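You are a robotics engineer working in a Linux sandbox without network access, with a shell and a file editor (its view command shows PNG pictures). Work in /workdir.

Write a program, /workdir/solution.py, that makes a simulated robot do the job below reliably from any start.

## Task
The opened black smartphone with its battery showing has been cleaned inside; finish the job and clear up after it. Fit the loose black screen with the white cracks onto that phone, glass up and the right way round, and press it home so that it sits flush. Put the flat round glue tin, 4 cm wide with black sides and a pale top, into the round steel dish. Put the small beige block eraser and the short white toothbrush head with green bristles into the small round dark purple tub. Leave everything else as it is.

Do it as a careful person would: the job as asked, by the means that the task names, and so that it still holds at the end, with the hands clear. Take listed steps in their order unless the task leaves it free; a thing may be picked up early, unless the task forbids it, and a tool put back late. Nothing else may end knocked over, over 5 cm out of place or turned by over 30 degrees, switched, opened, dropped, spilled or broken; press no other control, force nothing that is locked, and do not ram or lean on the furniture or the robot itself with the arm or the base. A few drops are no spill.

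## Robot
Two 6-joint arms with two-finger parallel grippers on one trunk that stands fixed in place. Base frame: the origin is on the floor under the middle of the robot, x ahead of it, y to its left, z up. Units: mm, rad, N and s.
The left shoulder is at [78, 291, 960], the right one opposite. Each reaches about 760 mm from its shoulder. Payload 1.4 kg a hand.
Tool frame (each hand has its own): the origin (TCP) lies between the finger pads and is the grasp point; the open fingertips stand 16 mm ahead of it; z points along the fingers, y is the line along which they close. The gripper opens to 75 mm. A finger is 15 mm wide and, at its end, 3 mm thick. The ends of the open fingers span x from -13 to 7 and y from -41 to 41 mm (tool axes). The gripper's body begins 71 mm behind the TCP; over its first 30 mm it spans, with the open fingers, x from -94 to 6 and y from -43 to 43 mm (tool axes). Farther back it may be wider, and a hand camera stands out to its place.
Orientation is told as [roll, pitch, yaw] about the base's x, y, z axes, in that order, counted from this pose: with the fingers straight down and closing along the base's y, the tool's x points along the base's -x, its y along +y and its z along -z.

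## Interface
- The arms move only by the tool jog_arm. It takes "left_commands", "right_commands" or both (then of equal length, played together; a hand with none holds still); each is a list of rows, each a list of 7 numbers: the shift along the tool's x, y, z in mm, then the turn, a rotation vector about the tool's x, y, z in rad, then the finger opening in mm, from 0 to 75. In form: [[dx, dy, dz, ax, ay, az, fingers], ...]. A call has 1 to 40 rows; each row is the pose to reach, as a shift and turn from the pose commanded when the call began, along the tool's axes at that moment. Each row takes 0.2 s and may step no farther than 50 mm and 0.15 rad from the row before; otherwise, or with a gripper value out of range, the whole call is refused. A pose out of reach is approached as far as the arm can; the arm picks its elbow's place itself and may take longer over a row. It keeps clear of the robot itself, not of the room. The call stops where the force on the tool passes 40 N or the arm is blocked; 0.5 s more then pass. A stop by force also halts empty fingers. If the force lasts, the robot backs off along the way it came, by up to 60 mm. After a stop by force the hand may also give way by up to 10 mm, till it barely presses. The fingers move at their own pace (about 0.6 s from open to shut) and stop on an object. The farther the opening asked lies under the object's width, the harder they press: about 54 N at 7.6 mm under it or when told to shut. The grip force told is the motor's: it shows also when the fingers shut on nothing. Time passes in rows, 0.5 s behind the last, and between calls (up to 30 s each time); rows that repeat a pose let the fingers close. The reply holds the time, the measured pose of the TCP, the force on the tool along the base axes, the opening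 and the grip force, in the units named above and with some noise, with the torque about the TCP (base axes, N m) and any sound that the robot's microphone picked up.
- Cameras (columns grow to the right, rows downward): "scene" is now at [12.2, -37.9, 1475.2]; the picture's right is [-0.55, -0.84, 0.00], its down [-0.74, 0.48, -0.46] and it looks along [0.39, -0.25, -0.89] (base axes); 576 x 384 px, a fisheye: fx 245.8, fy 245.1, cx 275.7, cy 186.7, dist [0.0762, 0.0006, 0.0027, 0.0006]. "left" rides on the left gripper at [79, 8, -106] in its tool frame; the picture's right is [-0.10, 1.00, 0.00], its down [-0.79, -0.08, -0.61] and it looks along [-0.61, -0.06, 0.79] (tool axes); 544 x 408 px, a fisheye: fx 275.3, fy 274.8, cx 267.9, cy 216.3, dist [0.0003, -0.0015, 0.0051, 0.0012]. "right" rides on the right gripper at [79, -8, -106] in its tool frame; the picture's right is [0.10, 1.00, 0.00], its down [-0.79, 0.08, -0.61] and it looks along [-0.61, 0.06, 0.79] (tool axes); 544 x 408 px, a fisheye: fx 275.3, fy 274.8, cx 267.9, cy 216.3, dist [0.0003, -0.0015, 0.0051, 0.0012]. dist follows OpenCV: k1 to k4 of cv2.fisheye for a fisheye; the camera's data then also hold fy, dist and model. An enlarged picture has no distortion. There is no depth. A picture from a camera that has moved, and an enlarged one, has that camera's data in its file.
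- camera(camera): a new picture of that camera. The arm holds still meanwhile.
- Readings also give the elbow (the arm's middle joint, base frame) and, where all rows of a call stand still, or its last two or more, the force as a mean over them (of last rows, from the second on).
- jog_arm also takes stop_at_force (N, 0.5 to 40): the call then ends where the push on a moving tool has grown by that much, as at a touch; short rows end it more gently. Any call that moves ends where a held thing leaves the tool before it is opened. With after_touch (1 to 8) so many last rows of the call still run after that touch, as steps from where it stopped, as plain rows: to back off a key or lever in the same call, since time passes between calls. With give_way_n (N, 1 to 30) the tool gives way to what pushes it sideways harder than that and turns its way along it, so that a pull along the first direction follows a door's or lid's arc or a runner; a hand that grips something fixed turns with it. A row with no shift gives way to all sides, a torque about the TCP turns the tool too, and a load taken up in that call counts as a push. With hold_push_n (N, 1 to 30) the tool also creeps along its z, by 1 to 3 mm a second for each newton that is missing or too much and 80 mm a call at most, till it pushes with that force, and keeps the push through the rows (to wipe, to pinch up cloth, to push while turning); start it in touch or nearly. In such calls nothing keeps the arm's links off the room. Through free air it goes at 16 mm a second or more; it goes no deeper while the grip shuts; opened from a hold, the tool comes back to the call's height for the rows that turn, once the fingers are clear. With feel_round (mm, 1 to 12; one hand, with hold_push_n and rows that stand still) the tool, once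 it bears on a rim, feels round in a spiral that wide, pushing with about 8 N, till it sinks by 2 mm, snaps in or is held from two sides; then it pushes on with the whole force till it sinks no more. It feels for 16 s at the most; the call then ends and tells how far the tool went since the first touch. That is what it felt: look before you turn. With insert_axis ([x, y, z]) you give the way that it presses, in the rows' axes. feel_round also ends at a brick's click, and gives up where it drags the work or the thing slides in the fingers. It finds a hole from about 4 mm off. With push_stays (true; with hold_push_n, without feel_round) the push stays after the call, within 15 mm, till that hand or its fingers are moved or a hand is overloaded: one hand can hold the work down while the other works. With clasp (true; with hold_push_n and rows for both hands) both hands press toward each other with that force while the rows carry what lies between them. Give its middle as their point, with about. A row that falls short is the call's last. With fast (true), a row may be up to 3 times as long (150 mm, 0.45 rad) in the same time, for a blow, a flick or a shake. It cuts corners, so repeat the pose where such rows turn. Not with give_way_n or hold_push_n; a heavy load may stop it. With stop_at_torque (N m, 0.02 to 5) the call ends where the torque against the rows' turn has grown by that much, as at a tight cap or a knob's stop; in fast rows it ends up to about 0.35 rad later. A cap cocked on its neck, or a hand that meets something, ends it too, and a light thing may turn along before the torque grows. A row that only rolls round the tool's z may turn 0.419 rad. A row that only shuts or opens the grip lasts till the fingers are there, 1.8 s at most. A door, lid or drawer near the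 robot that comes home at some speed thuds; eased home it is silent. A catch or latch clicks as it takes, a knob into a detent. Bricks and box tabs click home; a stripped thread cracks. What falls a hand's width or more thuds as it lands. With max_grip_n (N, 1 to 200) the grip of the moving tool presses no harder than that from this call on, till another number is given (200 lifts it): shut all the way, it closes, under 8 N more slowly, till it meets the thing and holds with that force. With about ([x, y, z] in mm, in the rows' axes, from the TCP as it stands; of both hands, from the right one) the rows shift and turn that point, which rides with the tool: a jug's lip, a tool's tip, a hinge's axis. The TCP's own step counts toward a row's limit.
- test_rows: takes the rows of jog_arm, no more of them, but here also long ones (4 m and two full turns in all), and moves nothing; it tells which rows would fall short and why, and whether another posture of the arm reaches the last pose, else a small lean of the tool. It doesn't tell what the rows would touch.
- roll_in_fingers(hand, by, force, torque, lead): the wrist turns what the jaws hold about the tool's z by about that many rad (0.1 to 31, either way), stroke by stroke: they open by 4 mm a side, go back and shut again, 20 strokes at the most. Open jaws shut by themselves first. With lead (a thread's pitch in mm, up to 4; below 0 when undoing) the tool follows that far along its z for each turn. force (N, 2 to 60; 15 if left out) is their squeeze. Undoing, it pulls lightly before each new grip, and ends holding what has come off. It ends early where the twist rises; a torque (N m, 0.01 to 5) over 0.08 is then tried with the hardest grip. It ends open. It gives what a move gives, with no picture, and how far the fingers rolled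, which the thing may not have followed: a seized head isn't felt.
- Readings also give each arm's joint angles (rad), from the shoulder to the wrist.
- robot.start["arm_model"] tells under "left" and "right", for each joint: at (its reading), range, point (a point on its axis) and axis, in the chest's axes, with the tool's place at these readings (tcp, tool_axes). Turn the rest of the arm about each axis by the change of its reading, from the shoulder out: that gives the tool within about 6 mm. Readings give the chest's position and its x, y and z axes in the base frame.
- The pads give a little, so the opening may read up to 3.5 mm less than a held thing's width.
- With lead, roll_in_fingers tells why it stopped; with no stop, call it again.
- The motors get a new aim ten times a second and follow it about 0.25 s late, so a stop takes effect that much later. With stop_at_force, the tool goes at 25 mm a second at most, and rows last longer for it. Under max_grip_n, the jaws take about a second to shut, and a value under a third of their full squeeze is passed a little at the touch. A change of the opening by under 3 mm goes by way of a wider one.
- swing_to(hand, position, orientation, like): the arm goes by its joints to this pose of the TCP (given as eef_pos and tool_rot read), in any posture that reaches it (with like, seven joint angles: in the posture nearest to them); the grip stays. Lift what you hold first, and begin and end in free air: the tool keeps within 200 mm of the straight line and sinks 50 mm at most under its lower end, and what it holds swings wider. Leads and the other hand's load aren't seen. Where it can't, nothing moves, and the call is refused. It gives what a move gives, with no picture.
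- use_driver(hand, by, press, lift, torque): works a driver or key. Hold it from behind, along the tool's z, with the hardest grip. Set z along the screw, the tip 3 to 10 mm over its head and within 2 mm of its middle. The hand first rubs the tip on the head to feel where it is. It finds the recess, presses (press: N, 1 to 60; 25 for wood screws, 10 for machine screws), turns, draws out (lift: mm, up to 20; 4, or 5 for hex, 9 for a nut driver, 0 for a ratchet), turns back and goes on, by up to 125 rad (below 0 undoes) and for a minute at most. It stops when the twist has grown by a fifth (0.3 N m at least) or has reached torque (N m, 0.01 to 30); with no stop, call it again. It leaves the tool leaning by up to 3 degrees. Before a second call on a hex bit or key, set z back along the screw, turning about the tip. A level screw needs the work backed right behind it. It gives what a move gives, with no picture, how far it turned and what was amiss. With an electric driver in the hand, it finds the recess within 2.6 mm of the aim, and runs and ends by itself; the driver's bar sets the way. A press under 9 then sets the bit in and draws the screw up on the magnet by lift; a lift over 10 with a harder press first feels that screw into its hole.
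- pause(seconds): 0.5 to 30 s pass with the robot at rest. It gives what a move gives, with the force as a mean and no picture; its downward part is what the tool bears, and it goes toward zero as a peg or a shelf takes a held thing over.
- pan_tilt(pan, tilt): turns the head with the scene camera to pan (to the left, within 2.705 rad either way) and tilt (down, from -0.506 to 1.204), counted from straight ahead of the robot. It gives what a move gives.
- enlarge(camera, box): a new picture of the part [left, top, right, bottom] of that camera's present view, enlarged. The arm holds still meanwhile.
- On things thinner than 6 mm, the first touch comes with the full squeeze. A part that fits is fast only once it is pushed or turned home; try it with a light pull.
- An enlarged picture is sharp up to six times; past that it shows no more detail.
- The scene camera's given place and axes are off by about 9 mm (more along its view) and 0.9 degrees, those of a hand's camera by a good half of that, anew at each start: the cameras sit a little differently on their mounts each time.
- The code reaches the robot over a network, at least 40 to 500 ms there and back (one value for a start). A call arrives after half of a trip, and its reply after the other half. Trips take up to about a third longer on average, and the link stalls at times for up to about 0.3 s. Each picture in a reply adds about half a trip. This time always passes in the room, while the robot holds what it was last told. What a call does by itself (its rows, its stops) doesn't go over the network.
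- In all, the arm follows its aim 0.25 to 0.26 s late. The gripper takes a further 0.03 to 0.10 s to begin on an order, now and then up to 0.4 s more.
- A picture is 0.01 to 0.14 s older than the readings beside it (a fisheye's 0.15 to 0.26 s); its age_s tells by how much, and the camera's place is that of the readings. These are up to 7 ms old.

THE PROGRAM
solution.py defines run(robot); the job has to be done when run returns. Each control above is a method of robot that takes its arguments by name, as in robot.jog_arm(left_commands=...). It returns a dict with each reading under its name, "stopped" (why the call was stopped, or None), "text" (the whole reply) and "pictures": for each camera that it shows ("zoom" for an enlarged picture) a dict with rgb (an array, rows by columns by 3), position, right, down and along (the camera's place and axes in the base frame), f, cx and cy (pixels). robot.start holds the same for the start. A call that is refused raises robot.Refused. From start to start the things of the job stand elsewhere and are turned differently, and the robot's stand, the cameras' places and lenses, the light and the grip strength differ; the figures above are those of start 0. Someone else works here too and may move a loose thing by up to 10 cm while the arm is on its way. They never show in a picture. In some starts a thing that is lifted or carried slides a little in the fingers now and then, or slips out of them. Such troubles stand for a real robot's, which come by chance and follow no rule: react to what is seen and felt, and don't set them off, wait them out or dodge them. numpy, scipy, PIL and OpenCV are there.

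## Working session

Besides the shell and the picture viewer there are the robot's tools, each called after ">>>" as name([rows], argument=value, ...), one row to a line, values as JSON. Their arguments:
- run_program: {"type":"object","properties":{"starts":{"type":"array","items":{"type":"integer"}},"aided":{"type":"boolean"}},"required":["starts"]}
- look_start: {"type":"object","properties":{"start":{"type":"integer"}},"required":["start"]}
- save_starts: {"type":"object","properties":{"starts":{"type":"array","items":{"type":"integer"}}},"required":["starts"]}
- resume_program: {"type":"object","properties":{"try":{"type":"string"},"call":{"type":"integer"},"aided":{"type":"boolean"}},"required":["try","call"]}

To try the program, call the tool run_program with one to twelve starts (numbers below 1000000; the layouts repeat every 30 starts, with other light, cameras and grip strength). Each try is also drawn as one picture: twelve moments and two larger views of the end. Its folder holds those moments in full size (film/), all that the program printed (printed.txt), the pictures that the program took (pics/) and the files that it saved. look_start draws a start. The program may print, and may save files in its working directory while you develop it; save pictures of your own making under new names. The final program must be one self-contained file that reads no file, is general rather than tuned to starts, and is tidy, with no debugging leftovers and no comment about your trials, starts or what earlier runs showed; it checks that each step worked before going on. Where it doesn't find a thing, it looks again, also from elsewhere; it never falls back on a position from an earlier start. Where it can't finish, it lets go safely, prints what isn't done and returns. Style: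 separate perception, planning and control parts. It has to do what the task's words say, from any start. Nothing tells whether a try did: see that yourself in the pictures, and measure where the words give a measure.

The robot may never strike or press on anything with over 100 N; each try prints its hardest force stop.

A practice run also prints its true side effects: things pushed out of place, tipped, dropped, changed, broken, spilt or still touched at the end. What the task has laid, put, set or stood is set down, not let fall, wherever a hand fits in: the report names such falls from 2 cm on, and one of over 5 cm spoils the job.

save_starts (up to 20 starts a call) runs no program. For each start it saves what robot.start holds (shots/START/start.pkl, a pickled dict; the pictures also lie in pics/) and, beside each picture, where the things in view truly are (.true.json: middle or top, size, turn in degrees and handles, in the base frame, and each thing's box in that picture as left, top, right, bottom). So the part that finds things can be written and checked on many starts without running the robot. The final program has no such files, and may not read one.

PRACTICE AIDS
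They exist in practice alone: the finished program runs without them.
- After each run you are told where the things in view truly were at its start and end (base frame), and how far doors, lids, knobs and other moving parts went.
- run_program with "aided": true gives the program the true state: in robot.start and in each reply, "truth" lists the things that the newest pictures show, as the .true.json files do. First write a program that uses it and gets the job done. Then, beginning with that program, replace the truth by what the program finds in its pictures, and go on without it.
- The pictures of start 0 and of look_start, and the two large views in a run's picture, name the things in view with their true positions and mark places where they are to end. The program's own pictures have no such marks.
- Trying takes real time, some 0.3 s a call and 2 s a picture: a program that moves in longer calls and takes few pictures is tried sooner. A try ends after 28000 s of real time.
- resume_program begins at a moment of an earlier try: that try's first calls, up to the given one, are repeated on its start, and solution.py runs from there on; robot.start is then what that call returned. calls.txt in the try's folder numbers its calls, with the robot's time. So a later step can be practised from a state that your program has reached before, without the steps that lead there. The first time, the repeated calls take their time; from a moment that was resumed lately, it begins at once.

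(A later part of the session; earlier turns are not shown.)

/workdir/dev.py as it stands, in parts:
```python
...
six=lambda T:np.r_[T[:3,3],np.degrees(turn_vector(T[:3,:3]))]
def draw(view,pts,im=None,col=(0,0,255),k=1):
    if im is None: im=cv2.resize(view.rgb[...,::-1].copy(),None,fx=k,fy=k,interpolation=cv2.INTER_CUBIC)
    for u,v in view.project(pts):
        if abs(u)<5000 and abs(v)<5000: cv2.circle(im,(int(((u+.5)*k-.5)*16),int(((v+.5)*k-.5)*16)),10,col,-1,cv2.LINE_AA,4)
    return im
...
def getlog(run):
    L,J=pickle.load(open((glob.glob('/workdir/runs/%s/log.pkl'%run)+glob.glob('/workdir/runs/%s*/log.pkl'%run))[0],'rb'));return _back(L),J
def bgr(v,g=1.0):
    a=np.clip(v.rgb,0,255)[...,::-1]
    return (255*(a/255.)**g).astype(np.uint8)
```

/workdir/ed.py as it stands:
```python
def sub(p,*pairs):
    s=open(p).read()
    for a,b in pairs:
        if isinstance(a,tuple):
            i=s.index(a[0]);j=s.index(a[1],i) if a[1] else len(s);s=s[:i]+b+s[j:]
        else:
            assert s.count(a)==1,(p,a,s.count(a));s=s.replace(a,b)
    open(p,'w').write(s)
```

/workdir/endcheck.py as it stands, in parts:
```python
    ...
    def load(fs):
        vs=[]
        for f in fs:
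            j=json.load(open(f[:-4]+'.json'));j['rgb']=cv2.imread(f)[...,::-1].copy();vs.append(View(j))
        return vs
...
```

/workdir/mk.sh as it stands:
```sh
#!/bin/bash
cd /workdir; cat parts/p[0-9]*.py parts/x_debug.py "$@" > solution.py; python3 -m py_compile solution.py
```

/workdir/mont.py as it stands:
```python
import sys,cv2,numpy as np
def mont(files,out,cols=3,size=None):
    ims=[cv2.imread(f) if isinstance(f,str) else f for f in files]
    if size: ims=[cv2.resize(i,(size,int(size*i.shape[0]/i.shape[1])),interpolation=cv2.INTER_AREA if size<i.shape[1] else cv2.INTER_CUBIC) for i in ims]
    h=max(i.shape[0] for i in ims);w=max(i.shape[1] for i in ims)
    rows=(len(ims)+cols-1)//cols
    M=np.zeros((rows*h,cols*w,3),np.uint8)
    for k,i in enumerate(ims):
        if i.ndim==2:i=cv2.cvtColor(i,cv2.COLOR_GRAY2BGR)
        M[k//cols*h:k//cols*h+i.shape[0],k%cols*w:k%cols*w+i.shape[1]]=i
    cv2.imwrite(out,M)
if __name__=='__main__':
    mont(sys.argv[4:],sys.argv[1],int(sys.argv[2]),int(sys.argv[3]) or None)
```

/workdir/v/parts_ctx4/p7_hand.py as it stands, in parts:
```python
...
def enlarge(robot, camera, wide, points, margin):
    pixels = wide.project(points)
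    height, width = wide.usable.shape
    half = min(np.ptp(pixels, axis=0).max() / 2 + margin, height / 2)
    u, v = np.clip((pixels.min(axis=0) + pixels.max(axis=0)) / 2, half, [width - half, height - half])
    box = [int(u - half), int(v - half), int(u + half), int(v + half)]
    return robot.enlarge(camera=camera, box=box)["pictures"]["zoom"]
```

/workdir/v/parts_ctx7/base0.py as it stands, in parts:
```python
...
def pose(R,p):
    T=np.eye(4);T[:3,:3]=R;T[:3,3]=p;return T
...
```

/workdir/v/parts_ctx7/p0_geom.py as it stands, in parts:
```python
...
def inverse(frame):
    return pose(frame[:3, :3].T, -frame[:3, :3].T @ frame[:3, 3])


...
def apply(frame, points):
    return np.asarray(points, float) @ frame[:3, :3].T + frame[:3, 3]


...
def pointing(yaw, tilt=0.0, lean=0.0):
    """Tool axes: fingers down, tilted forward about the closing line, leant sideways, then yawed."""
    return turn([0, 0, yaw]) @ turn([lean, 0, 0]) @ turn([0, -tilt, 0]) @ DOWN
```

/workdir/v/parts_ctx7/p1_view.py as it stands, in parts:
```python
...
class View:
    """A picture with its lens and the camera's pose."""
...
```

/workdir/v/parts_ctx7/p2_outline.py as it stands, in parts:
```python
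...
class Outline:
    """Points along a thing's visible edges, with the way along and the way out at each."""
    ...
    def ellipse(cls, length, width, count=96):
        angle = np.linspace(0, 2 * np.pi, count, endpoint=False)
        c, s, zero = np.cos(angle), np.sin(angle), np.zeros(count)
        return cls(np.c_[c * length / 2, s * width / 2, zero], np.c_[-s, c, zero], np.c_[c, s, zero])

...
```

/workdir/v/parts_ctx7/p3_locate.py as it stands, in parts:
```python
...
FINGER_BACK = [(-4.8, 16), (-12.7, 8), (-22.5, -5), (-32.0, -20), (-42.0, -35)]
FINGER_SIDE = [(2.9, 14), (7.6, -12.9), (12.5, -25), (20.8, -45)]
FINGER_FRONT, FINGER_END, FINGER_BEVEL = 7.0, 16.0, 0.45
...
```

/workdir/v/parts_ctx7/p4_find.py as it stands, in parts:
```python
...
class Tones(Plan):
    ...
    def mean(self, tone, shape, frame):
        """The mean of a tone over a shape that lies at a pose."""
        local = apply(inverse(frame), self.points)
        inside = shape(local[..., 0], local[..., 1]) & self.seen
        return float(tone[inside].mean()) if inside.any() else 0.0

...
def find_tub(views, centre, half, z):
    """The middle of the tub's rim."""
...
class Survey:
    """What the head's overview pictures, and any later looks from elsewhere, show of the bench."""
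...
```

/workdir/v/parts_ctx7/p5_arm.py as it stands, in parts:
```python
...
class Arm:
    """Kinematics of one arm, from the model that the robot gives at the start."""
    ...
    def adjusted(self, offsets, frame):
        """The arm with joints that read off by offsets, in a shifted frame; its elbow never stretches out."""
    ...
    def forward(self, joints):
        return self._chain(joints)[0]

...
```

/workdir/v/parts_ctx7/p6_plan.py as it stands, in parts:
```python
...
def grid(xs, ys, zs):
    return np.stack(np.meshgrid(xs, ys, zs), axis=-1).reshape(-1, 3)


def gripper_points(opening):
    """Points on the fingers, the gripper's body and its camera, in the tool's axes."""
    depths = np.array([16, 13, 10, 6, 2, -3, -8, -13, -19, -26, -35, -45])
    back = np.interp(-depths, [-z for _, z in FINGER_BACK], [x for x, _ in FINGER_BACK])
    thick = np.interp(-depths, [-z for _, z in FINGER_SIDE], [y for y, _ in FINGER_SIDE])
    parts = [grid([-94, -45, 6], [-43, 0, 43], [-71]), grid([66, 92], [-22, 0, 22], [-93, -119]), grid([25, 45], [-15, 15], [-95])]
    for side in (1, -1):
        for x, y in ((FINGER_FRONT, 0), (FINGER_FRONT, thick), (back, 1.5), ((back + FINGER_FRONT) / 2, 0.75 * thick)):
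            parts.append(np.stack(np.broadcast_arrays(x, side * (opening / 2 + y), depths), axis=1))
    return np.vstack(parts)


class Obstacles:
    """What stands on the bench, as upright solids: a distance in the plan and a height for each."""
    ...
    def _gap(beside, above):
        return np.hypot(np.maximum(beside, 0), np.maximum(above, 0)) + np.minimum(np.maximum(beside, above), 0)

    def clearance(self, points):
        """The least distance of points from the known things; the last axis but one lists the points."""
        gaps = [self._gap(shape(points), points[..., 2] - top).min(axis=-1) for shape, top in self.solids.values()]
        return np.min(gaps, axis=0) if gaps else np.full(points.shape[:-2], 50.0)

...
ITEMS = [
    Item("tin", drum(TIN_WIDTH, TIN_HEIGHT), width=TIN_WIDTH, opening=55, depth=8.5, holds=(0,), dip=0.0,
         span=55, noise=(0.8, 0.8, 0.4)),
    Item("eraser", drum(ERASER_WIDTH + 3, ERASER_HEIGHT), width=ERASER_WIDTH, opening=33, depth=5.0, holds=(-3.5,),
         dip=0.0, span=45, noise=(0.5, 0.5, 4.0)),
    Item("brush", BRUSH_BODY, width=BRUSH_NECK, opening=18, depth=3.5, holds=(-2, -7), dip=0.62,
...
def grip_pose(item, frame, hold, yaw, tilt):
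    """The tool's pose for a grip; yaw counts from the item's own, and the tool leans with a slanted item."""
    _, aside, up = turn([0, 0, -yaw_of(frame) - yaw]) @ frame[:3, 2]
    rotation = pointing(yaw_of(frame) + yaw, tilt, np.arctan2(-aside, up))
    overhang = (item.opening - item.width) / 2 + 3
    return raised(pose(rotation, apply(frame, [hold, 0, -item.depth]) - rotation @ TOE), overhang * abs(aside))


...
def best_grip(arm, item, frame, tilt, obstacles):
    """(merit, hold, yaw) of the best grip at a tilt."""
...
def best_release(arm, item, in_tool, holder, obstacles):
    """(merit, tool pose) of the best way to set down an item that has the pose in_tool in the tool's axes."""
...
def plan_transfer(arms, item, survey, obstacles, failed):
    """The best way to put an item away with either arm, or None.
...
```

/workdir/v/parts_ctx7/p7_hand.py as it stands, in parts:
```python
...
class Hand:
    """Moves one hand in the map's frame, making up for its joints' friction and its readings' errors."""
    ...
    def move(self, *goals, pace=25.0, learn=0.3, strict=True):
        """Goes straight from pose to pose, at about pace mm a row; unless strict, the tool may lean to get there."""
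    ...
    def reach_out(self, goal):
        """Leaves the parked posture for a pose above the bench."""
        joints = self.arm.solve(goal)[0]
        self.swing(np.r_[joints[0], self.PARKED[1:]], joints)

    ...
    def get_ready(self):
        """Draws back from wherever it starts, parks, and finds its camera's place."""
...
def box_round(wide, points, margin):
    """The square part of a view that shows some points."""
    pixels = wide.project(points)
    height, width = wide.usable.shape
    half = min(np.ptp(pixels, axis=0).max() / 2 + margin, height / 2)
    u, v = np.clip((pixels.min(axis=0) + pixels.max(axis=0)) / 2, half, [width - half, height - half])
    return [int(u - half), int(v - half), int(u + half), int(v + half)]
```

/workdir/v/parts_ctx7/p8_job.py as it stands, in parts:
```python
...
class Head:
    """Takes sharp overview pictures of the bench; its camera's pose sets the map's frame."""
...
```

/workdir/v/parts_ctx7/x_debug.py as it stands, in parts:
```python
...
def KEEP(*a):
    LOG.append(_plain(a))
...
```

```bash
cd /workdir && cat > a.py <<'E'
from dev import *
L,J=getlog('030_start0')
g=[k for k in L if k[0]=='grasp']
c=[k for k in L if k[0]=='close']
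k=[k for k in g if k[1]=='eraser'][1];kc=[k for k in c if k[1]=='eraser'][1]
item=ITEMS[1]
goal=grip_pose(item,k[4],-3.5,1.95,0.7)
print('goal',six(goal),'is',six(k[3]))
tub=pose(None,(378,101,797))
P=apply(goal,gripper_points(33))
r=np.hypot(*(P[:,:2]-tub[:2,3]).T)
gap=Obstacles._gap(np.abs(r-31.5)-1.5,P[:,2]-798)
o=np.argsort(gap)[:4]
for i in o: print(gripper_points(33)[i],P[i],r[i],gap[i])
ims=[]
for kk in (kc,k):
    v=kc[2] if kk is kc else k[2]
    im=draw(v,apply(tub,Outline.ellipse(66,66).points),k=1.5)
    ims.append(im)
cv2.imwrite('v/m.png',np.hstack(ims))
st=pickle.load(open('shots/0/start.pkl','rb'));a=Arm(st,'right')
sags=np.array([x[3] for x in J]);i0=np.argmax(np.abs(sags[:,1]))
for side,cmd,j,sag,f,*_ in J[i0-16:i0+2]:
    print(side,j.round(2),(1000*(cmd-j)).round(),a.forward(j)[:3,3].round(1),(a.forward(cmd)[:3,3]-a.forward(j)[:3,3]).round(),np.round(f))
print(a.limits.T)
E
python3 a.py
```

```text
goal [ 432.328   66.725  782.763 -125.038   84.774   45.643] is [ 446.664   72.877  789.659 -123.403   81.872   42.61 ]
[-14.208  18.      6.   ] [410.154  73.747 787.327] 42.149357584818645 9.149357584818645
[-10.725  18.     10.   ] [410.186  73.666 782.024] 42.226059481666226 9.226059481666226
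[-17.223  18.      2.   ] [410.254  73.496 792.328] 42.38847749285199 9.38847749285199
[-7.762 18.    13.   ] [410.309  73.357 777.821] 42.52071736365761 9.52071736365761
right [ 0.6   1.03  0.92  1.05  0.88 -1.22] [ 2. 17. -4.  1. -3. -7.] [440.7  49.5 832.2] [-2.  0. -7.] [0. 0. 2.]
right [ 0.6   1.06  0.98  0.96  0.86 -1.21] [  8.  30.  15. -30.  17.  -5.] [439.2  51.8 803.8] [ -3.  -0. -19.] [3. 0. 6.]
right [ 0.6   1.06  0.99  0.95  0.86 -1.22] [  9.  35.  14. -26.  20. -12.] [439.7  52.3 803.7] [ -4.  -1. -22.] [1. 0. 6.]
right [ 0.6   1.06  0.98  0.96  0.86 -1.22] [ 10.  33.  21. -29.  24. -10.] [440.2  52.7 803.4] [ -5.  -2. -23.] [-1. -2.  7.]
right [ 0.6   1.06  1.    0.94  0.86 -1.21] [ 11.  40.  11. -17.  25. -11.] [440.5  53.1 803.2] [ -6.  -2. -24.] [ 2. -1.  7.]
right [ 0.6   1.06  0.99  0.94  0.86 -1.22] [ 13.  39.  18. -17.  30.  -9.] [442.2  54.  803.3] [ -8.  -3. -26.] [7. 0. 8.]
right [ 0.6   1.06  0.99  0.93  0.86 -1.22] [ 14.  41.  20. -12.  31.  -4.] [443.3  54.5 803.2] [-10.  -4. -27.] [ 1. -2.  6.]
right [ 0.6   1.06  0.99  0.93  0.86 -1.22] [ 15.  42.  22.  -9.  31. -11.] [444.4  54.9 802.8] [-11.  -5. -29.] [ 2. -1.  8.]
right [ 0.6   1.05  1.01  0.91  0.86 -1.22] [16. 51.  7.  8. 36. -9.] [444.1  55.2 802.5] [-12.  -6. -30.] [4. 0. 9.]
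right [ 0.6   1.06  1.    0.92  0.86 -1.22] [16. 50. 12.  4. 38. -9.] [444.1  55.3 802.6] [-13.  -6. -31.] [-4. -4.  7.]
right [ 0.6   1.08  1.02  0.84  0.88 -1.22] [21. 47.  8. 59. 17. -8.] [455.6  56.7 788. ] [-26.  -8. -28.] [ 2. -2.  6.]
right [ 0.6   1.08  1.01  0.85  0.88 -1.23] [20. 42. 19. 47. 13. -1.] [455.3  57.  788.2] [-26.  -7. -27.] [ 0. -2.  6.]
right [ 0.6   1.08  1.01  0.85  0.88 -1.23] [22. 28. 26. 49. 14. 10.] [455.2  57.1 788.2] [-27.  -7. -23.] [7. 0. 6.]
right [ 0.6   1.08  1.02  0.84  0.88 -1.23] [23. 33. 20. 56. 13. 11.] [454.6  57.2 788.4] [-28.  -7. -24.] [ 4. -1.  5.]
right [ 0.6   1.07  1.02  0.84  0.88 -1.22] [24. 31. 27. 54. 14. 13.] [454.4  57.3 788.4] [-29.  -8. -25.] [7. 0. 6.]
right [ 0.6   1.07  1.03  0.83  0.88 -1.22] [24. 53.  4. 76. 11.  6.] [453.8  57.5 788.1] [-31.  -9. -30.] [ 3. -2.  7.]
right [ 0.6   1.08  1.02  0.89  0.87 -1.21] [21. 48. 15. 17. 27. -2.] [441.7  54.3 787.9] [-19.  -6. -29.] [ 4. -0.  8.]
right [ 0.6   1.08  1.01  0.85  0.89 -1.22] [20. 47. 18. 60.  9.  5.] [452.2  58.6 788.2] [-29. -10. -30.] [-1. -4.  6.]
[[-2.583 -1.536  0.035 -1.536  0.035 -2.059]
 [ 3.019  2.059  3.054  1.536  3.107  2.059]]
```

View /workdir/v/m.png

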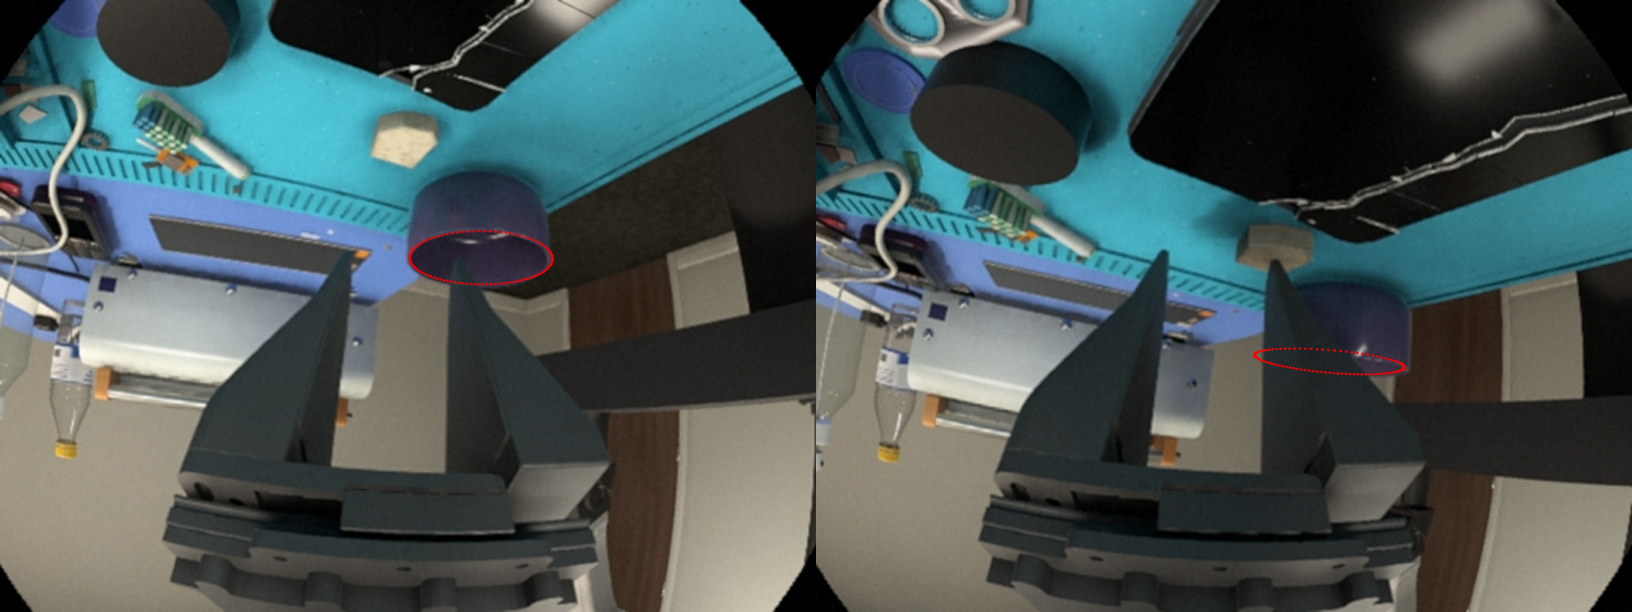

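```bash
cd /workdir && cat > a.py <<'E'
from dev import *
np.set_printoptions(precision=2,suppress=True,linewidth=200)
st=pickle.load(open('shots/0/start.pkl','rb'));a=Arm(st,'right')
for run,jj in (('030_start0',1),('030_start5',2)):
    L,J=pickle.load(open('runs/%s/log.pkl'%run,'rb'))
    sags=np.array([x[3] for x in J]);i0=np.argmax(np.abs(sags[:,jj]))
    print(run)
    for side,cmd,j,sag,f,jr,rd,fc,tq in J[i0-18:i0+2]:
        print(side[0],(1000*(cmd-j)).round().astype(int),rd[:3,3].round(),np.round(f),np.array(tq))
    print(j,rd[:3,:3])
E
python3 a.py; grep -n . runs/030_start0/calls.txt | tail -3; ls runs/030_start0/film
```

```text
030_start0
r [ 2  0  1  0 -5 -4] [ 299. -303. 1179.] [0. 2. 2.] [ 0.   -0.02 -0.06]
r [  0  28 -35  21  -9 -13] [436.  50. 875.] [-3. -2.  1.] [-0.1  -0.01 -0.04]
r [ 2 17 -4  1 -3 -7] [441.  50. 832.] [0. 0. 2.] [-0.06  0.03 -0.01]
r [  8  30  15 -30  17  -5] [439.  52. 804.] [3. 0. 6.] [-0.05  0.08  0.08]
r [  9  35  14 -26  20 -12] [440.  52. 804.] [1. 0. 6.] [-0.06  0.09  0.01]
r [ 10  33  21 -29  24 -10] [440.  53. 803.] [-1. -2.  7.] [-0.04  0.11  0.01]
r [ 11  40  11 -17  25 -11] [440.  53. 803.] [ 2. -1.  7.] [-0.03  0.07  0.09]
r [ 13  39  18 -17  30  -9] [442.  54. 803.] [7. 0. 8.] [0.04 0.15 0.07]
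r [ 14  41  20 -12  31  -4] [443.  54. 803.] [ 1. -2.  6.] [0.07 0.16 0.1 ]
r [ 15  42  22  -9  31 -11] [444.  55. 803.] [ 2. -1.  8.] [-0.02  0.14  0.04]
r [16 51  7  8 36 -9] [444.  55. 802.] [4. 0. 9.] [-0.05  0.11  0.06]
r [16 50 12  4 38 -9] [444.  55. 803.] [-4. -4.  7.] [-0.02  0.09  0.01]
r [21 47  8 59 17 -8] [456.  57. 788.] [ 2. -2.  6.] [-0.03 -0.06 -0.03]
r [20 42 19 47 13 -1] [455.  57. 788.] [ 0. -2.  6.] [ 0.   -0.04 -0.03]
r [22 28 26 49 14 10] [455.  57. 788.] [7. 0. 6.] [-0.03 -0.04  0.05]
r [23 33 20 56 13 11] [455.  57. 788.] [ 4. -1.  5.] [ 0.03 -0.1   0.08]
r [24 31 27 54 14 13] [454.  57. 788.] [7. 0. 6.] [ 0.   -0.09  0.08]
r [24 53  4 76 11  6] [454.  58. 788.] [ 3. -2.  7.] [ 0.   -0.08  0.06]
r [21 48 15 17 27 -2] [442.  54. 788.] [ 4. -0.  8.] [-0.04 -0.06  0.01]
r [20 47 18 60  9  5] [452.  59. 788.] [-1. -4.  6.] [ 0.03 -0.06  0.  ]
[ 0.6   1.08  1.01  0.85  0.89 -1.22] [[ 0.23 -0.95 -0.23]
 [-0.72 -0.32  0.61]
 [-0.65  0.03 -0.76]]
030_start5
l [ 2 12  0  4  6  1] [579.  -0. 784.] [-5.  2.  1.] [-0.01 -0.03 -0.03]
l [  0 -15   5  -3   3   1] [439. 104. 810.] [ 4. -4. -2.] [ 0.06  0.01 -0.02]
l [  0 -15   6  -6   4   1] [439. 104. 810.] [ 2. -1. -2.] [0.01 0.05 0.03]
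l [ -1 -12   2  -3   0   0] [438. 105. 811.] [ 1. -1. -2.] [0.   0.03 0.01]
l [ -1 -12   3  -4   0   0] [438. 104. 811.] [ 1.  0. -1.] [-0.02  0.05 -0.02]
l [  0 -11  -8   3   0   0] [436. 105. 842.] [ 2. -1. -2.] [-0.04  0.01  0.03]
l [-5  1 -4  1 -4 -2] [ 300.  299. 1177.] [-1. -0. -2.] [ 0.01 -0.03  0.04]
r [ -3   8   4 -16  -9  -8] [430.  95. 881.] [-6. -4. -0.] [-0.07  0.03 -0.07]
r [ -7   3  22 -16  -5   2] [436.  96. 841.] [-1. -1.  1.] [-0.07  0.02 -0.07]
r [ 1 22 27  2  1  3] [445.  98. 814.] [ 0. -1.  5.] [-0.06  0.12 -0.01]
r [ 8 22 31  9  3  0] [446.  98. 814.] [ 0. -1.  5.] [-0.02  0.1  -0.01]
r [ 9 23 32 13  1 11] [446.  98. 813.] [-1. -2.  5.] [-0.04  0.03  0.  ]
r [10 27 29 23 -2 10] [446.  98. 813.] [ 2. -0.  4.] [-0.07  0.07  0.06]
r [10 28 29 30 -8 10] [447.  98. 812.] [ 0. -2.  5.] [0.03 0.02 0.04]
r [12 28 35 28 -8 15] [447.  98. 812.] [-0. -2.  4.] [ 0.04 -0.01 -0.05]
r [14 11 43 30 -8 15] [448.  98. 811.] [6. 0. 3.] [0.   0.02 0.03]
r [ 15  31  24  56 -14  12] [448.  98. 810.] [ 0. -2.  4.] [ 0.03 -0.07  0.01]
r [ 15  31  28  53 -16  12] [448.  98. 810.] [-2. -3.  4.] [ 0.   -0.08 -0.01]
r [ 2 14 24 15 -5  7] [430.  96. 785.] [ 1. -1.  3.] [-0.08 -0.05 -0.03]
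r [-2 -8 21 17  1  4] [431.  96. 786.] [3. 2. 0.] [-0.07  0.01 -0.03]
[ 0.7   0.94  1.32  0.39  1.01 -0.71] [[-0.04 -1.   -0.04]
 [-0.75  0.    0.66]
 [-0.66  0.05 -0.75]]
339:339 809.4 s jog_arm
340:340 809.7 s camera
341:341 818.2 s jog_arm
00_0s.png
01_29s.png
02_81s.png
03_103s.png
04_133s.png
05_180s.png
06_254s.png
07_336s.png
08_414s.png
09_512s.png
10_721s.png
11_818s.png
```

```bash
cd /workdir && cat > parts/e9.py <<'E'

def _run(robot):
    hands={s:Hand(robot,s) for s in('left','right')}
    for h in hands.values(): h.get_ready()
    head=Head(robot);h=hands['right'];h.opening=33
    h.reach_out(pose(pointing(0.5,0.3),(400,-60,1000)))
    for yaw,tilt in ((1.6,0.2),(1.6,0.9),(2.4,0.9),(0.5,1.4)):
        try: h.move(pose(pointing(yaw,tilt),(400,0,1050)))
        except Halted as e: print(e);continue
        w=head.wide
        box=box_round(w,apply(h.pose(),gripper_points(33)[25:]),8)
        v=View(robot.enlarge(camera='scene',box=box)['pictures']['zoom'])
        KEEP('shape',v,h.pose())
E
./mk.sh parts/e9.py
```

```text
(no output)
```

>>> run_program(starts=[0])

```text
start 0: the program ran to its end; ended at 48 s after 19 calls; force stops 0; side effects: none; picture: runs/031_start0/film.png
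truly, at the start (base frame, mm): cracked phone middle [459.0, -44.0, 766.0], turned -93.0 degrees; UV glue tin middle [465.0, 95.0, 768.0], turned -90.0 degrees; screw dish top [658.0, 35.0, 784.0], turned -90.0 degrees; rubber eraser middle [581.0, -55.0, 773.0], turned -90.0 degrees; screw tub middle [386.0, 94.0, 781.0], turned 5.0 degrees; toothbrush head middle [523.0, 94.0, 769.0], turned -43.0 degrees; tape wad middle [391.0, 292.0, 761.0], turned -90.0 degrees; abrasive pad middle [408.0, -363.0, 767.0], turned -91.0 degrees; data plug middle [391.0, -330.0, 768.0], turned 165.0 degrees; backlight panel middle [476.0, 225.0, 761.0], turned -177.0 degrees; glue crumb middle [397.0, -269.0, 764.0], turned -90.0 degrees; laminator power switch middle [347.0, 425.0, 809.0], turned to -12.0 degrees (shut -12.0, open 12.0); back film middle [469.0, -346.0, 766.0], turned -90.0 degrees; cracked screen middle [383.0, -40.0, 765.0], turned -92.0 degrees; flux syringe plunger middle [437.0, -290.0, 766.0], slid to 0.0 (shut 0.0, open 19.0); steel tweezers arm middle [463.0, -308.0, 767.0], turned to 3.0 degrees (shut 3.0, open 0.0)
truly, at the end (base frame, mm): cracked phone middle [459.0, -44.0, 766.0], turned -93.0 degrees; UV glue tin middle [465.0, 95.0, 768.0], turned -90.0 degrees; screw dish top [658.0, 35.0, 784.0], turned -90.0 degrees; screw tub middle [386.0, 94.0, 781.0], turned 5.0 degrees; toothbrush head middle [523.0, 94.0, 769.0], turned -43.0 degrees; cracked screen middle [383.0, -40.0, 765.0], turned -92.0 degrees; phone battery middle [458.0, -54.0, 766.0], turned -93.0 degrees; camera bezel middle [547.0, 4.0, 764.0], turned -90.0 degrees; round pry pick middle [563.0, 38.0, 764.0], turned -90.0 degrees; charging port flex middle [534.0, 116.0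, 766.0], turned -118.0 degrees; circuit strip middle [566.0, 83.0, 763.0], turned -90.0 degrees; antenna strip middle [589.0, 50.0, 763.0], turned -90.0 degrees; plastic clip middle [596.0, 33.0, 764.0], turned -90.0 degrees; black tweezers arm middle [446.0, -199.0, 767.0], turned to 3.0 degrees (shut 3.0, open 0.0); steel spatula middle [408.0, -204.0, 765.0], turned 54.0 degrees; crumpled tape middle [569.0, -131.0, 773.0], turned -91.0 degrees
truly, parts that move: laminator power switch turns from -12 (shut) to 12 (open) degrees: -12 at the start, -12 to -12 on the way, -12 at the end; flux syringe plunger slides from 0 (shut) to 19 (open) mm: 0 at the start, 0 to 0 on the way, 0 at the end; steel tweezers arm turns from 3 (shut) to 0 (open) degrees: 3 at the start, 3 to 3 on the way, 3 at the end; laminator lid turns from 0 (shut) to 100 (open) degrees: -0 at the start, -0 to -0 on the way, -0 at the end; laminator start button slides from 0 (shut) to 2 (open) mm: -0 at the start, -0 to -0 on the way, -0 at the end; black tweezers arm turns from 3 (shut) to 0 (open) degrees: 3 at the start, 3 to 3 on the way, 3 at the end; glue syringe plunger slides from 0 (shut) to 19 (open) mm: 0 at the start, 0 to 0 on the way, 0 at the end
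out of reach
out of reach
```

```bash
cd /workdir && cat > a.py <<'E'
from dev import *
L,J=getlog('031_start0')
ims=[]
for k in L:
    if k[0]=='shape':
        v=k[1];a=bgr(v,0.55)
        ims.append(cv2.resize(a,(600,600)))
cv2.imwrite('v/m.png',np.hstack(ims))
E
python3 a.py
```

```text
(no output)
```

View /workdir/v/m.png

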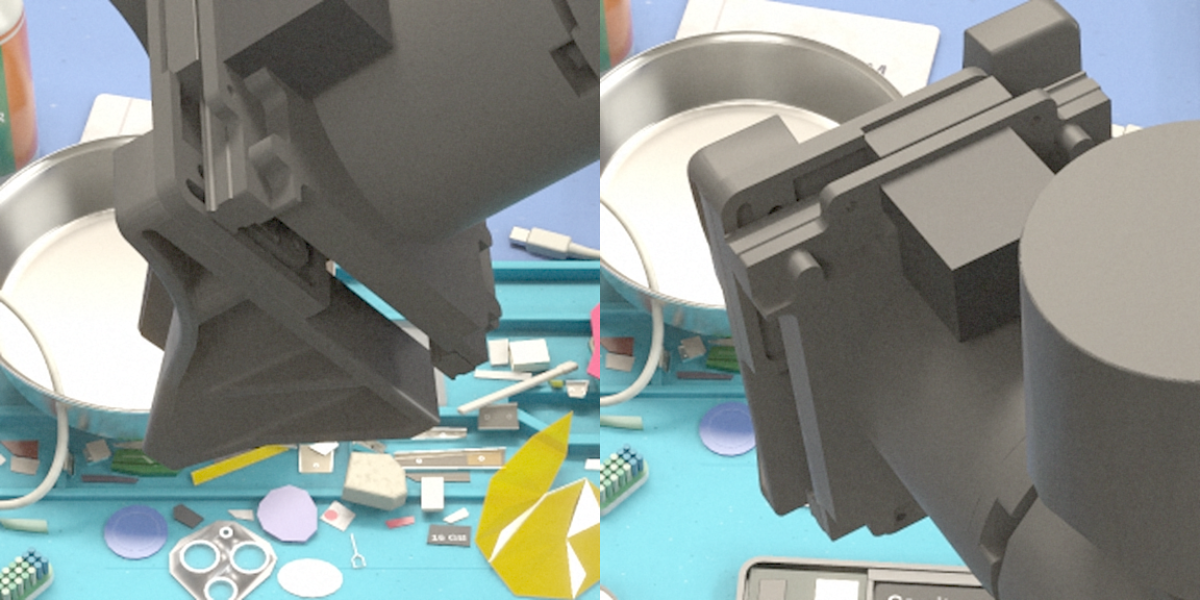

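```bash
cd /workdir && cat > a.py <<'E'
from dev import *
import dev
def SAY(*a): pass
old=gripper_points
def fat(opening):
    depths = np.array([16, 13, 10, 6, 2, -3, -8, -13, -19, -26, -35, -45])
    back = np.interp(-depths, [-z for _, z in FINGER_BACK], [x for x, _ in FINGER_BACK])
    thick = np.interp(-depths, [-z for _, z in FINGER_SIDE], [y for y, _ in FINGER_SIDE])
    parts = [grid([-94, -45, 6], [-43, 0, 43], [-71]), grid([66, 92], [-22, 0, 22], [-93, -119]), grid([25, 45], [-15, 15], [-95])]
    for side,x,y in itertools.product((1,-1),(FINGER_FRONT,(back+FINGER_FRONT)/2,back),(0,thick)):
        parts.append(np.stack(np.broadcast_arrays(x, side * (opening / 2 + y), depths), axis=1))
    return np.vstack(parts)
for run,st in (('028_start30',0),('028_start31',1),('028_start33',3),('029_start44',14),('029_start45',15)):
    L,J=getlog(run);start=pickle.load(open('shots/%d/start.pkl'%st,'rb'))
    s=Survey([k for k in L if k[0]=='tiles'][1][1])
    arms={h:Arm(start,h).adjusted(np.zeros(6),np.eye(4)) for h in('left','right')}
    for item in ITEMS:
        ob=Obstacles(s,item.name);out=[]
        for f in (old,fat):
            dev.gripper_points=f
            p=plan_transfer(arms,item,s,ob,[])
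            if p is None: out.append(None);continue
            fr=s.things[item.name];g=grip_pose(item,fr,p.hold,p.grip_yaw,p.grip_tilt);rel=s.things[item.holder]@p.release
            held=apply(inverse(g)@fr,item.body)
            out.append('%s y%.2f t%.2f clear %.1f | rel tilt %.2f low %.0f clear %.1f'%(p.side[0],p.grip_yaw,p.grip_tilt,ob.clearance(apply(g,fat(item.opening))),np.arccos(-rel[2,2]),apply(rel,held)[:,2].min(),ob.clearance(apply(rel,fat(item.width+9)))))
        print(st,item.name,*out,sep='   ')
E
python3 a.py
```

```text
0   tin   r y0.60 t0.35 clear 17.8 | rel tilt 0.80 low 785 clear 10.1   r y0.60 t0.35 clear 17.8 | rel tilt 0.80 low 785 clear 10.1
0   eraser   r y0.44 t0.35 clear 10.4 | rel tilt 0.20 low 780 clear 4.0   r y0.44 t0.50 clear 18.7 | rel tilt 0.35 low 780 clear 5.5
0   brush   l y0.00 t0.50 clear 15.2 | rel tilt 0.12 low 772 clear 11.4   l y0.00 t0.50 clear 15.2 | rel tilt 0.12 low 772 clear 11.4
1   tin   l y-1.66 t0.70 clear 2.8 | rel tilt 0.70 low 785 clear 6.9   l y-0.26 t0.60 clear 10.2 | rel tilt 0.75 low 785 clear 7.1
1   eraser   r y0.45 t0.50 clear 19.3 | rel tilt 0.35 low 780 clear 5.0   r y0.45 t0.50 clear 19.3 | rel tilt 0.35 low 780 clear 5.5
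1   brush   l y0.00 t0.50 clear 15.8 | rel tilt 0.12 low 772 clear 11.4   l y0.00 t0.50 clear 15.8 | rel tilt 0.12 low 772 clear 11.4
3   tin   r y0.79 t0.50 clear 10.7 | rel tilt 0.95 low 785 clear 6.2   r y0.79 t0.50 clear 10.7 | rel tilt 0.95 low 785 clear 6.2
3   eraser   r y0.46 t0.50 clear 18.5 | rel tilt 0.35 low 780 clear 5.0   r y0.46 t0.50 clear 18.5 | rel tilt 0.35 low 780 clear 5.4
3   brush   l y0.00 t0.50 clear 15.9 | rel tilt 0.12 low 772 clear 11.4   l y0.00 t0.50 clear 15.9 | rel tilt 0.12 low 772 clear 11.4
14   tin   l y-0.67 t0.35 clear 3.0 | rel tilt 0.80 low 785 clear 10.2   l y-0.67 t0.50 clear 3.7 | rel tilt 0.80 low 785 clear 7.7
14   eraser   r y0.23 t0.50 clear 14.2 | rel tilt 0.20 low 769 clear 2.2   r y0.23 t0.50 clear 14.2 | rel tilt 0.35 low 780 clear 6.0
14   brush   l y0.00 t0.50 clear 15.9 | rel tilt 0.12 low 772 clear 11.4   l y0.00 t0.50 clear 15.9 | rel tilt 0.12 low 772 clear 11.4
15   tin   l y-0.39 t0.35 clear 12.5 | rel tilt 0.80 low 785 clear 10.2   l y-0.39 t0.35 clear 12.5 | rel tilt 0.80 low 785 clear 10.2
15   eraser   r y0.29 t0.60 clear 19.5 | rel tilt 0.45 low 769 clear 1.5   r y0.29 t0.60 clear 19.5 | rel tilt 0.45 low 780 clear 6.0
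15   brush   l y0.00 t0.50 clear 21.8 | rel tilt 0.12 low 772 clear 11.4   l y0.00 t0.50 clear 21.8 | rel tilt 0.12 low 772 clear 11.4
```

```bash
cd /workdir && cat > b.py <<'E'
from ed import sub
sub('parts/p6_plan.py',
('''    for side in (1, -1):
        for x, y in ((FINGER_FRONT, 0), (FINGER_FRONT, thick), (back, 1.5), ((back + FINGER_FRONT) / 2, 0.75 * thick)):
            parts.append(np.stack(np.broadcast_arrays(x, side * (opening / 2 + y), depths), axis=1))
''','''    for side, x, y in itertools.product((1, -1), (FINGER_FRONT, (back + FINGER_FRONT) / 2, back), (0, thick)):
        parts.append(np.stack(np.broadcast_arrays(x, side * (opening / 2 + y), depths), axis=1))
'''))
E
python3 b.py; cat > a.py <<'E'
from dev import *
import dev
def SAY(*a): pass
for run,st in (('030_start0',0),('030_start5',5)):
    L,J=getlog(run);start=pickle.load(open('shots/%d/start.pkl'%st,'rb'))
    tiles=[k for k in L if k[0]=='tiles']
    arms={h:Arm(start,h).adjusted(np.zeros(6),np.eye(4)) for h in('left','right')}
    for t in tiles[3:]:
        s=Survey(t[1])
        if 'eraser' in s.things and s.things['eraser'][0,3]<450: break
    item=ITEMS[1];ob=Obstacles(s,'eraser');fr=s.things['eraser'];print(run,fr[:3,3])
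    for (side,arm),tilt in itertools.product(arms.items(),(0.2,0.35,0.5,0.6,0.7,0.78)):
        m,hold,yaw=best_grip(arm,item,fr,tilt,ob)
        if m>-np.inf:
            g=grip_pose(item,fr,hold,yaw,tilt)
            more,rel=best_release(arm,item,inverse(g)@fr,s.things['tub'],ob)
            P=apply(g,gripper_points(33))
            print(side,tilt,'yaw %.2f merit %.1f more %.1f total %.1f'%(yaw,m,more,m+more-tilt),{n:round(float(ob._gap(sh(P),P[:,2]-top).min()),1) for n,(sh,top) in ob.solids.items() if n in('screen','tub')})
E
python3 a.py
```

```text
030_start0 [432.513  70.702 772.   ]
left 0.2 yaw -1.55 merit 4.0 more 1.5 total 5.3 {'screen': 13.0, 'tub': 2.5}
left 0.35 yaw -1.35 merit 2.7 more 1.6 total 3.9 {'screen': 11.7, 'tub': 1.5}
left 0.5 yaw -0.35 merit 2.4 more 2.5 total 4.4 {'screen': 5.5, 'tub': 6.9}
left 0.6 yaw -0.55 merit 2.5 more 2.3 total 4.2 {'screen': 5.6, 'tub': 5.7}
left 0.7 yaw -0.55 merit 1.8 more 2.3 total 3.4 {'screen': 5.9, 'tub': 1.9}
left 0.78 yaw 0.65 merit -4.8 more 2.1 total -3.4 {'screen': 4.9, 'tub': -1.3}
right 0.35 yaw 0.98 merit 4.1 more 1.7 total 5.5 {'screen': 12.9, 'tub': 1.7}
right 0.5 yaw 0.98 merit 4.3 more 1.8 total 5.6 {'screen': 11.1, 'tub': 2.5}
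right 0.6 yaw 1.98 merit 4.4 more 1.6 total 5.4 {'screen': 13.1, 'tub': 5.3}
right 0.7 yaw 1.98 merit 4.9 more 1.7 total 5.8 {'screen': 11.2, 'tub': 8.2}
right 0.78 yaw 1.98 merit 5.1 more 1.6 total 5.9 {'screen': 9.7, 'tub': 9.7}
030_start5 [439.45   98.159 772.   ]
left 0.2 yaw -1.49 merit 3.9 more 1.5 total 5.3 {'screen': 4.2, 'tub': 3.5}
left 0.35 yaw -1.29 merit 1.8 more 1.6 total 3.0 {'screen': 2.8, 'tub': 1.8}
left 0.5 yaw 0.51 merit -4.8 more 2.3 total -2.9 {'screen': -2.4, 'tub': -0.7}
left 0.6 yaw 0.71 merit -4.8 more 2.1 total -3.4 {'screen': -1.6, 'tub': -0.5}
left 0.7 yaw 0.71 merit -4.9 more 2.1 total -3.5 {'screen': -2.1, 'tub': -1.0}
left 0.78 yaw 0.71 merit -5.0 more 2.1 total -3.7 {'screen': -2.4, 'tub': -1.4}
right 0.35 yaw 1.01 merit 4.2 more 1.7 total 5.5 {'screen': 3.1, 'tub': 2.4}
right 0.5 yaw 1.01 merit 4.2 more 1.7 total 5.5 {'screen': 2.3, 'tub': 2.4}
right 0.6 yaw 1.81 merit 4.3 more 1.5 total 5.2 {'screen': 6.5, 'tub': 3.1}
right 0.7 yaw 1.81 merit 4.7 more 1.7 total 5.7 {'screen': 5.6, 'tub': 6.0}
right 0.78 yaw 1.61 merit 4.9 more 1.5 total 5.6 {'screen': 7.3, 'tub': 5.1}
```

```bash
cd /workdir && cat > a.py <<'E'
from dev import *
np.set_printoptions(precision=1,suppress=True,linewidth=200)
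for run,tub,rd0,rd1 in (('030_start0',(378,101),(440.7,49.5,832.2),(439.2,51.8,803.8)),('030_start5',(387,131),(436,96,841),(445,98,814))):
    L,J=getlog(run)
    kc=[k for k in L if k[0]=='close' and k[1]=='eraser'][1]
    T=kc[3].copy();print('hover',T[:3,3],'frame',kc[4][:3,3]);T[:3,3]+=np.array(rd1)-rd0
    G=gripper_points(33);P=apply(T,G);r=np.hypot(*(P[:,:2]-tub).T)
    gap=Obstacles._gap(np.abs(r-31.5)-1.5,P[:,2]-797);print('contact',T[:3,3])
    for i in np.argsort(gap)[:3]: print(G[i],P[i],r[i],gap[i])
    v=kc[2];f,sc=find_tub([v],np.r_[tub,797],40,797);print('tub from hand',f[:3,3],sc)
    z=cv2.resize(draw(v,apply(pose(None,np.r_[tub,797]),Outline.ellipse(66,66).points),k=4)[500:950,950:1650],None,fx=1,fy=1)
    cv2.imwrite('v/z%s.png'%run[-1],z)
cv2.imwrite('v/m.png',np.hstack([cv2.imread('v/z0.png'),cv2.imread('v/z5.png')]))
E
python3 a.py; python3 - <<'E'
import json,glob
t=json.load(open(glob.glob('/workdir/shots/0/pics/*scene*.true.json')[0]))
t=t if isinstance(t,list) else t.get('things',t)
for x in t:
    if 'tub' in x['name']: print(x)
E
```

```text
hover [433.4  65.1 832.7] frame [433.7  72.  771.7]
contact [431.9  67.4 804.3]
[-4.8 19.4 16. ] [408.6  73.3 795.2] 41.301778780211706 8.301778780211706
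[-7.8 19.6 13. ] [408.4  73.6 799.4] 40.939565628904234 8.305317075852138
[-4.8 16.5 16. ] [411.3  74.4 795.2] 42.66860940262665 9.66860940262665
tub from hand [377. 103. 797.] 0.3487837314605713
hover [437.2  94.3 835.4] frame [439.3  98.3 773.2]
contact [446.2  96.3 808.4]
[-4.8 19.4 16. ] [426.2 109.3 799.2] 44.7867659852857 11.994562622568743
[-7.8 19.6 13. ] [426.  109.6 803.4] 44.447863435276304 13.127546837204905
[ 1.1 19.4 16. ] [426.4 104.7 795.4] 47.34934371615459 14.349343716154593
tub from hand [389.  123.3 797. ] 0.5187326669692993
{'name': 'screw tub', 'centre': [386.0, 94.0, 781.0], 'size': [66.0, 66.0, 32.0], 'yaw': 5.0, 'tilt': 2, 'foot_top_z': [763.0, 799.0], 'box': [159, 209, 183, 233]}
```

```bash
cd /workdir && cat > b.py <<'E'
from ed import sub
sub('parts/p6_plan.py',
('''    """Points on the fingers, the gripper's body and its camera, in the tool's axes."""
''','''    """Points on the fingers, with a margin at their backs, on the gripper's body and its camera, in the tool's axes."""
'''),
('''[x for x, _ in FINGER_BACK])
''','''[x for x, _ in FINGER_BACK]) - 8
'''))
E
python3 b.py; cat > a.py <<'E'
from dev import *
import dev
def SAY(*a): pass
def show(st,arms,s,item):
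        ob=Obstacles(s,item.name)
        p=plan_transfer(arms,item,s,ob,[])
        if p is None: print(st,item.name,None);return
        fr=s.things[item.name];g=grip_pose(item,fr,p.hold,p.grip_yaw,p.grip_tilt);rel=s.things[item.holder]@p.release
        held=apply(inverse(g)@fr,item.body)
        print(st,item.name,'%s y%.2f t%.2f clear %.1f | rel tilt %.2f low %.0f clear %.1f'%(p.side[0],p.grip_yaw,p.grip_tilt,ob.clearance(apply(g,gripper_points(item.opening))),np.arccos(-rel[2,2]),apply(rel,held)[:,2].min(),ob.clearance(apply(rel,np.vstack([gripper_points(item.width+9),held])))),(apply(rel,held).mean(0)-s.things[item.holder][:3,3])[:2].round())
for run,st in (('028_start30',0),('028_start31',1),('028_start33',3),('029_start44',14),('029_start45',15)):
    L,J=getlog(run);start=pickle.load(open('shots/%d/start.pkl'%st,'rb'))
    s=Survey([k for k in L if k[0]=='tiles'][1][1])
    arms={h:Arm(start,h).adjusted(np.zeros(6),np.eye(4)) for h in('left','right')}
    for item in ITEMS: show(st,arms,s,item)
for run,st in (('030_start0',0),('030_start5',5)):
    L,J=getlog(run);start=pickle.load(open('shots/%d/start.pkl'%st,'rb'))
    tiles=[k for k in L if k[0]=='tiles']
    arms={h:Arm(start,h).adjusted(np.zeros(6),np.eye(4)) for h in('left','right')}
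    for t in tiles[3:]:
        s=Survey(t[1])
        if 'eraser' in s.things and s.things['eraser'][0,3]<450: break
    show(st,arms,s,ITEMS[1])
E
python3 a.py; grep -h 'tub=' runs/030_start*/say.txt | grep lowered | cut -c1-200 | head -20
```

```text
0 tin r y0.60 t0.35 clear 17.8 | rel tilt 0.80 low 785 clear 10.1 [-13.  -7.]
0 eraser r y0.44 t0.70 clear 21.1 | rel tilt 0.40 low 780 clear 5.2 [-1. -2.]
0 brush l y0.00 t0.50 clear 15.2 | rel tilt 0.12 low 772 clear 5.4 [-9.  6.]
1 tin l y-1.46 t0.70 clear 2.4 | rel tilt 0.70 low 785 clear 6.9 [-13.   6.]
1 eraser r y0.45 t0.70 clear 21.6 | rel tilt 0.40 low 780 clear 5.2 [-1. -2.]
1 brush l y0.00 t0.50 clear 15.8 | rel tilt 0.12 low 772 clear 5.4 [-9.  6.]
3 tin r y0.79 t0.50 clear 10.7 | rel tilt 0.95 low 785 clear 6.2 [-9. -6.]
3 eraser r y0.46 t0.70 clear 20.9 | rel tilt 0.40 low 780 clear 5.2 [-1. -2.]
3 brush l y0.00 t0.50 clear 15.9 | rel tilt 0.12 low 772 clear 5.4 [-9.  6.]
14 tin l y-0.67 t0.50 clear 3.5 | rel tilt 0.80 low 785 clear 7.7 [-13.   6.]
14 eraser r y0.43 t0.70 clear 20.4 | rel tilt 0.40 low 780 clear 5.3 [-1. -2.]
14 brush l y0.00 t0.50 clear 15.9 | rel tilt 0.12 low 772 clear 5.4 [-9.  6.]
15 tin l y-0.19 t0.35 clear 12.1 | rel tilt 0.80 low 785 clear 10.1 [-14.   5.]
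15 eraser r y0.29 t0.60 clear 14.4 | rel tilt 0.45 low 780 clear 4.6 [-0.  0.]
15 brush l y0.00 t0.50 clear 21.8 | rel tilt 0.12 low 772 clear 5.4 [-10.   5.]
0 eraser r y0.98 t0.70 clear 2.6 | rel tilt 0.55 low 780 clear 3.6 [-0. -0.]
5 eraser r y1.01 t0.35 clear 2.8 | rel tilt 0.50 low 780 clear 3.0 [-1. -2.]
lowered [0.5 0.8 0.2] [370.2 102.3 789.4] low 782.9854138652671 eraser=([379, 96, 788], -27, 8, [782, 795]) tub=([379, 100, 781], 12, 0, [765, 797])
lowered [-1.7 -0.8 -1.8] [373.9 110.4 799.8] low 783.6749162418265 brush=([381, 90, 805], -108, 26, [786, 824]) tub=([380, 100, 781], 12, 0, [765, 797])
lowered [-0.1 -0.5 -1.1] [392.3  66.4 780.5] low 774.0432254640301 eraser=([388, 49, 780], -35, 6, [774, 786]) tub=([388, 50, 780], -90, 2, [763, 797])
lowered [-0.4  0.1 -0.8] [384.1  70.3 797.4] low 776.3521102047127 brush=([384, 55, 796], -38, 31, [774, 817]) tub=([388, 50, 780], -90, 2, [763, 797])
lowered [ 1.2 -0.2  1.8] [350.8  91.7 785.2] low 778.7119209433703 eraser=([341, 89, 785], -57, 8, [778, 791]) tub=([339, 86, 780], -176, 1, [763, 797])
lowered [ 0.4 -0.1  0.4] [338.1 154.2 783.4] low 776.874397322595 eraser=([336, 153, 784], -109, 27, [775, 794]) tub=([340, 149, 780], -90, 2, [763, 797])
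lowered [-0.2  1.   0.7] [330.  159.1 801. ] low 779.8574236705434 brush=([335, 153, 801], -27, 30, [780, 823]) tub=([340, 149, 780], -90, 2, [763, 797])
lowered [ 0.2  0.5 -0.9] [383.8  20.8 787.5] low 780.9837897043088 eraser=([381, 42, 786], -128, 8, [779, 793]) tub=([381, 37, 780], -91, 2, [763, 797])
lowered [ 0.2  0.4 -0.3] [382.8  25.8 801.1] low 776.6647188586312 brush=([381, 41, 799], -62, 36, [775, 823]) tub=([381, 37, 780], -91, 2, [763, 797])
lowered [ 1.1 -0.8  1.2] [355.5 161.3 781.5] low 774.9473415710802 eraser=([359, 165, 781], -65, 8, [774, 788]) tub=([360, 167, 781], 139, 1, [765, 797])
lowered [-0.8 -0.6 -0.4] [350.5 165.6 797.7] low 776.9406572535277 brush=([361, 168, 794], -23, 31, [773, 816]) tub=([360, 167, 781], 139, 1, [765, 797])
lowered [-1.8 -0.5 -1.2] [376.4  67.6 791. ] low 784.5153919117964 eraser=([389, 55, 788], -78, 81, [774, 803]) tub=([389, 49, 780], -90, 2, [763, 797])
lowered [ 1.1  0.  -5.7] [367.1  68.9 802.4] low 777.8099410398253 brush=([384, 52, 799], -38, 22, [781, 817]) tub=([388, 49, 780], -90, 2, [763, 797])
lowered [-1.3 -0.1 -0.6] [314.7  92.3 786.8] low 780.3547179149324 eraser=([329, 95, 785], -126, 9, [778, 792]) tub=([327, 90, 781], 0, 0, [765, 797])
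lowered [0.1 0.4 0.6] [309.6  98.9 801.6] low 780.5013306794258 brush=([326, 96, 798], -62, 29, [777, 819]) tub=([325, 90, 781], 3, 0, [765, 797])
```

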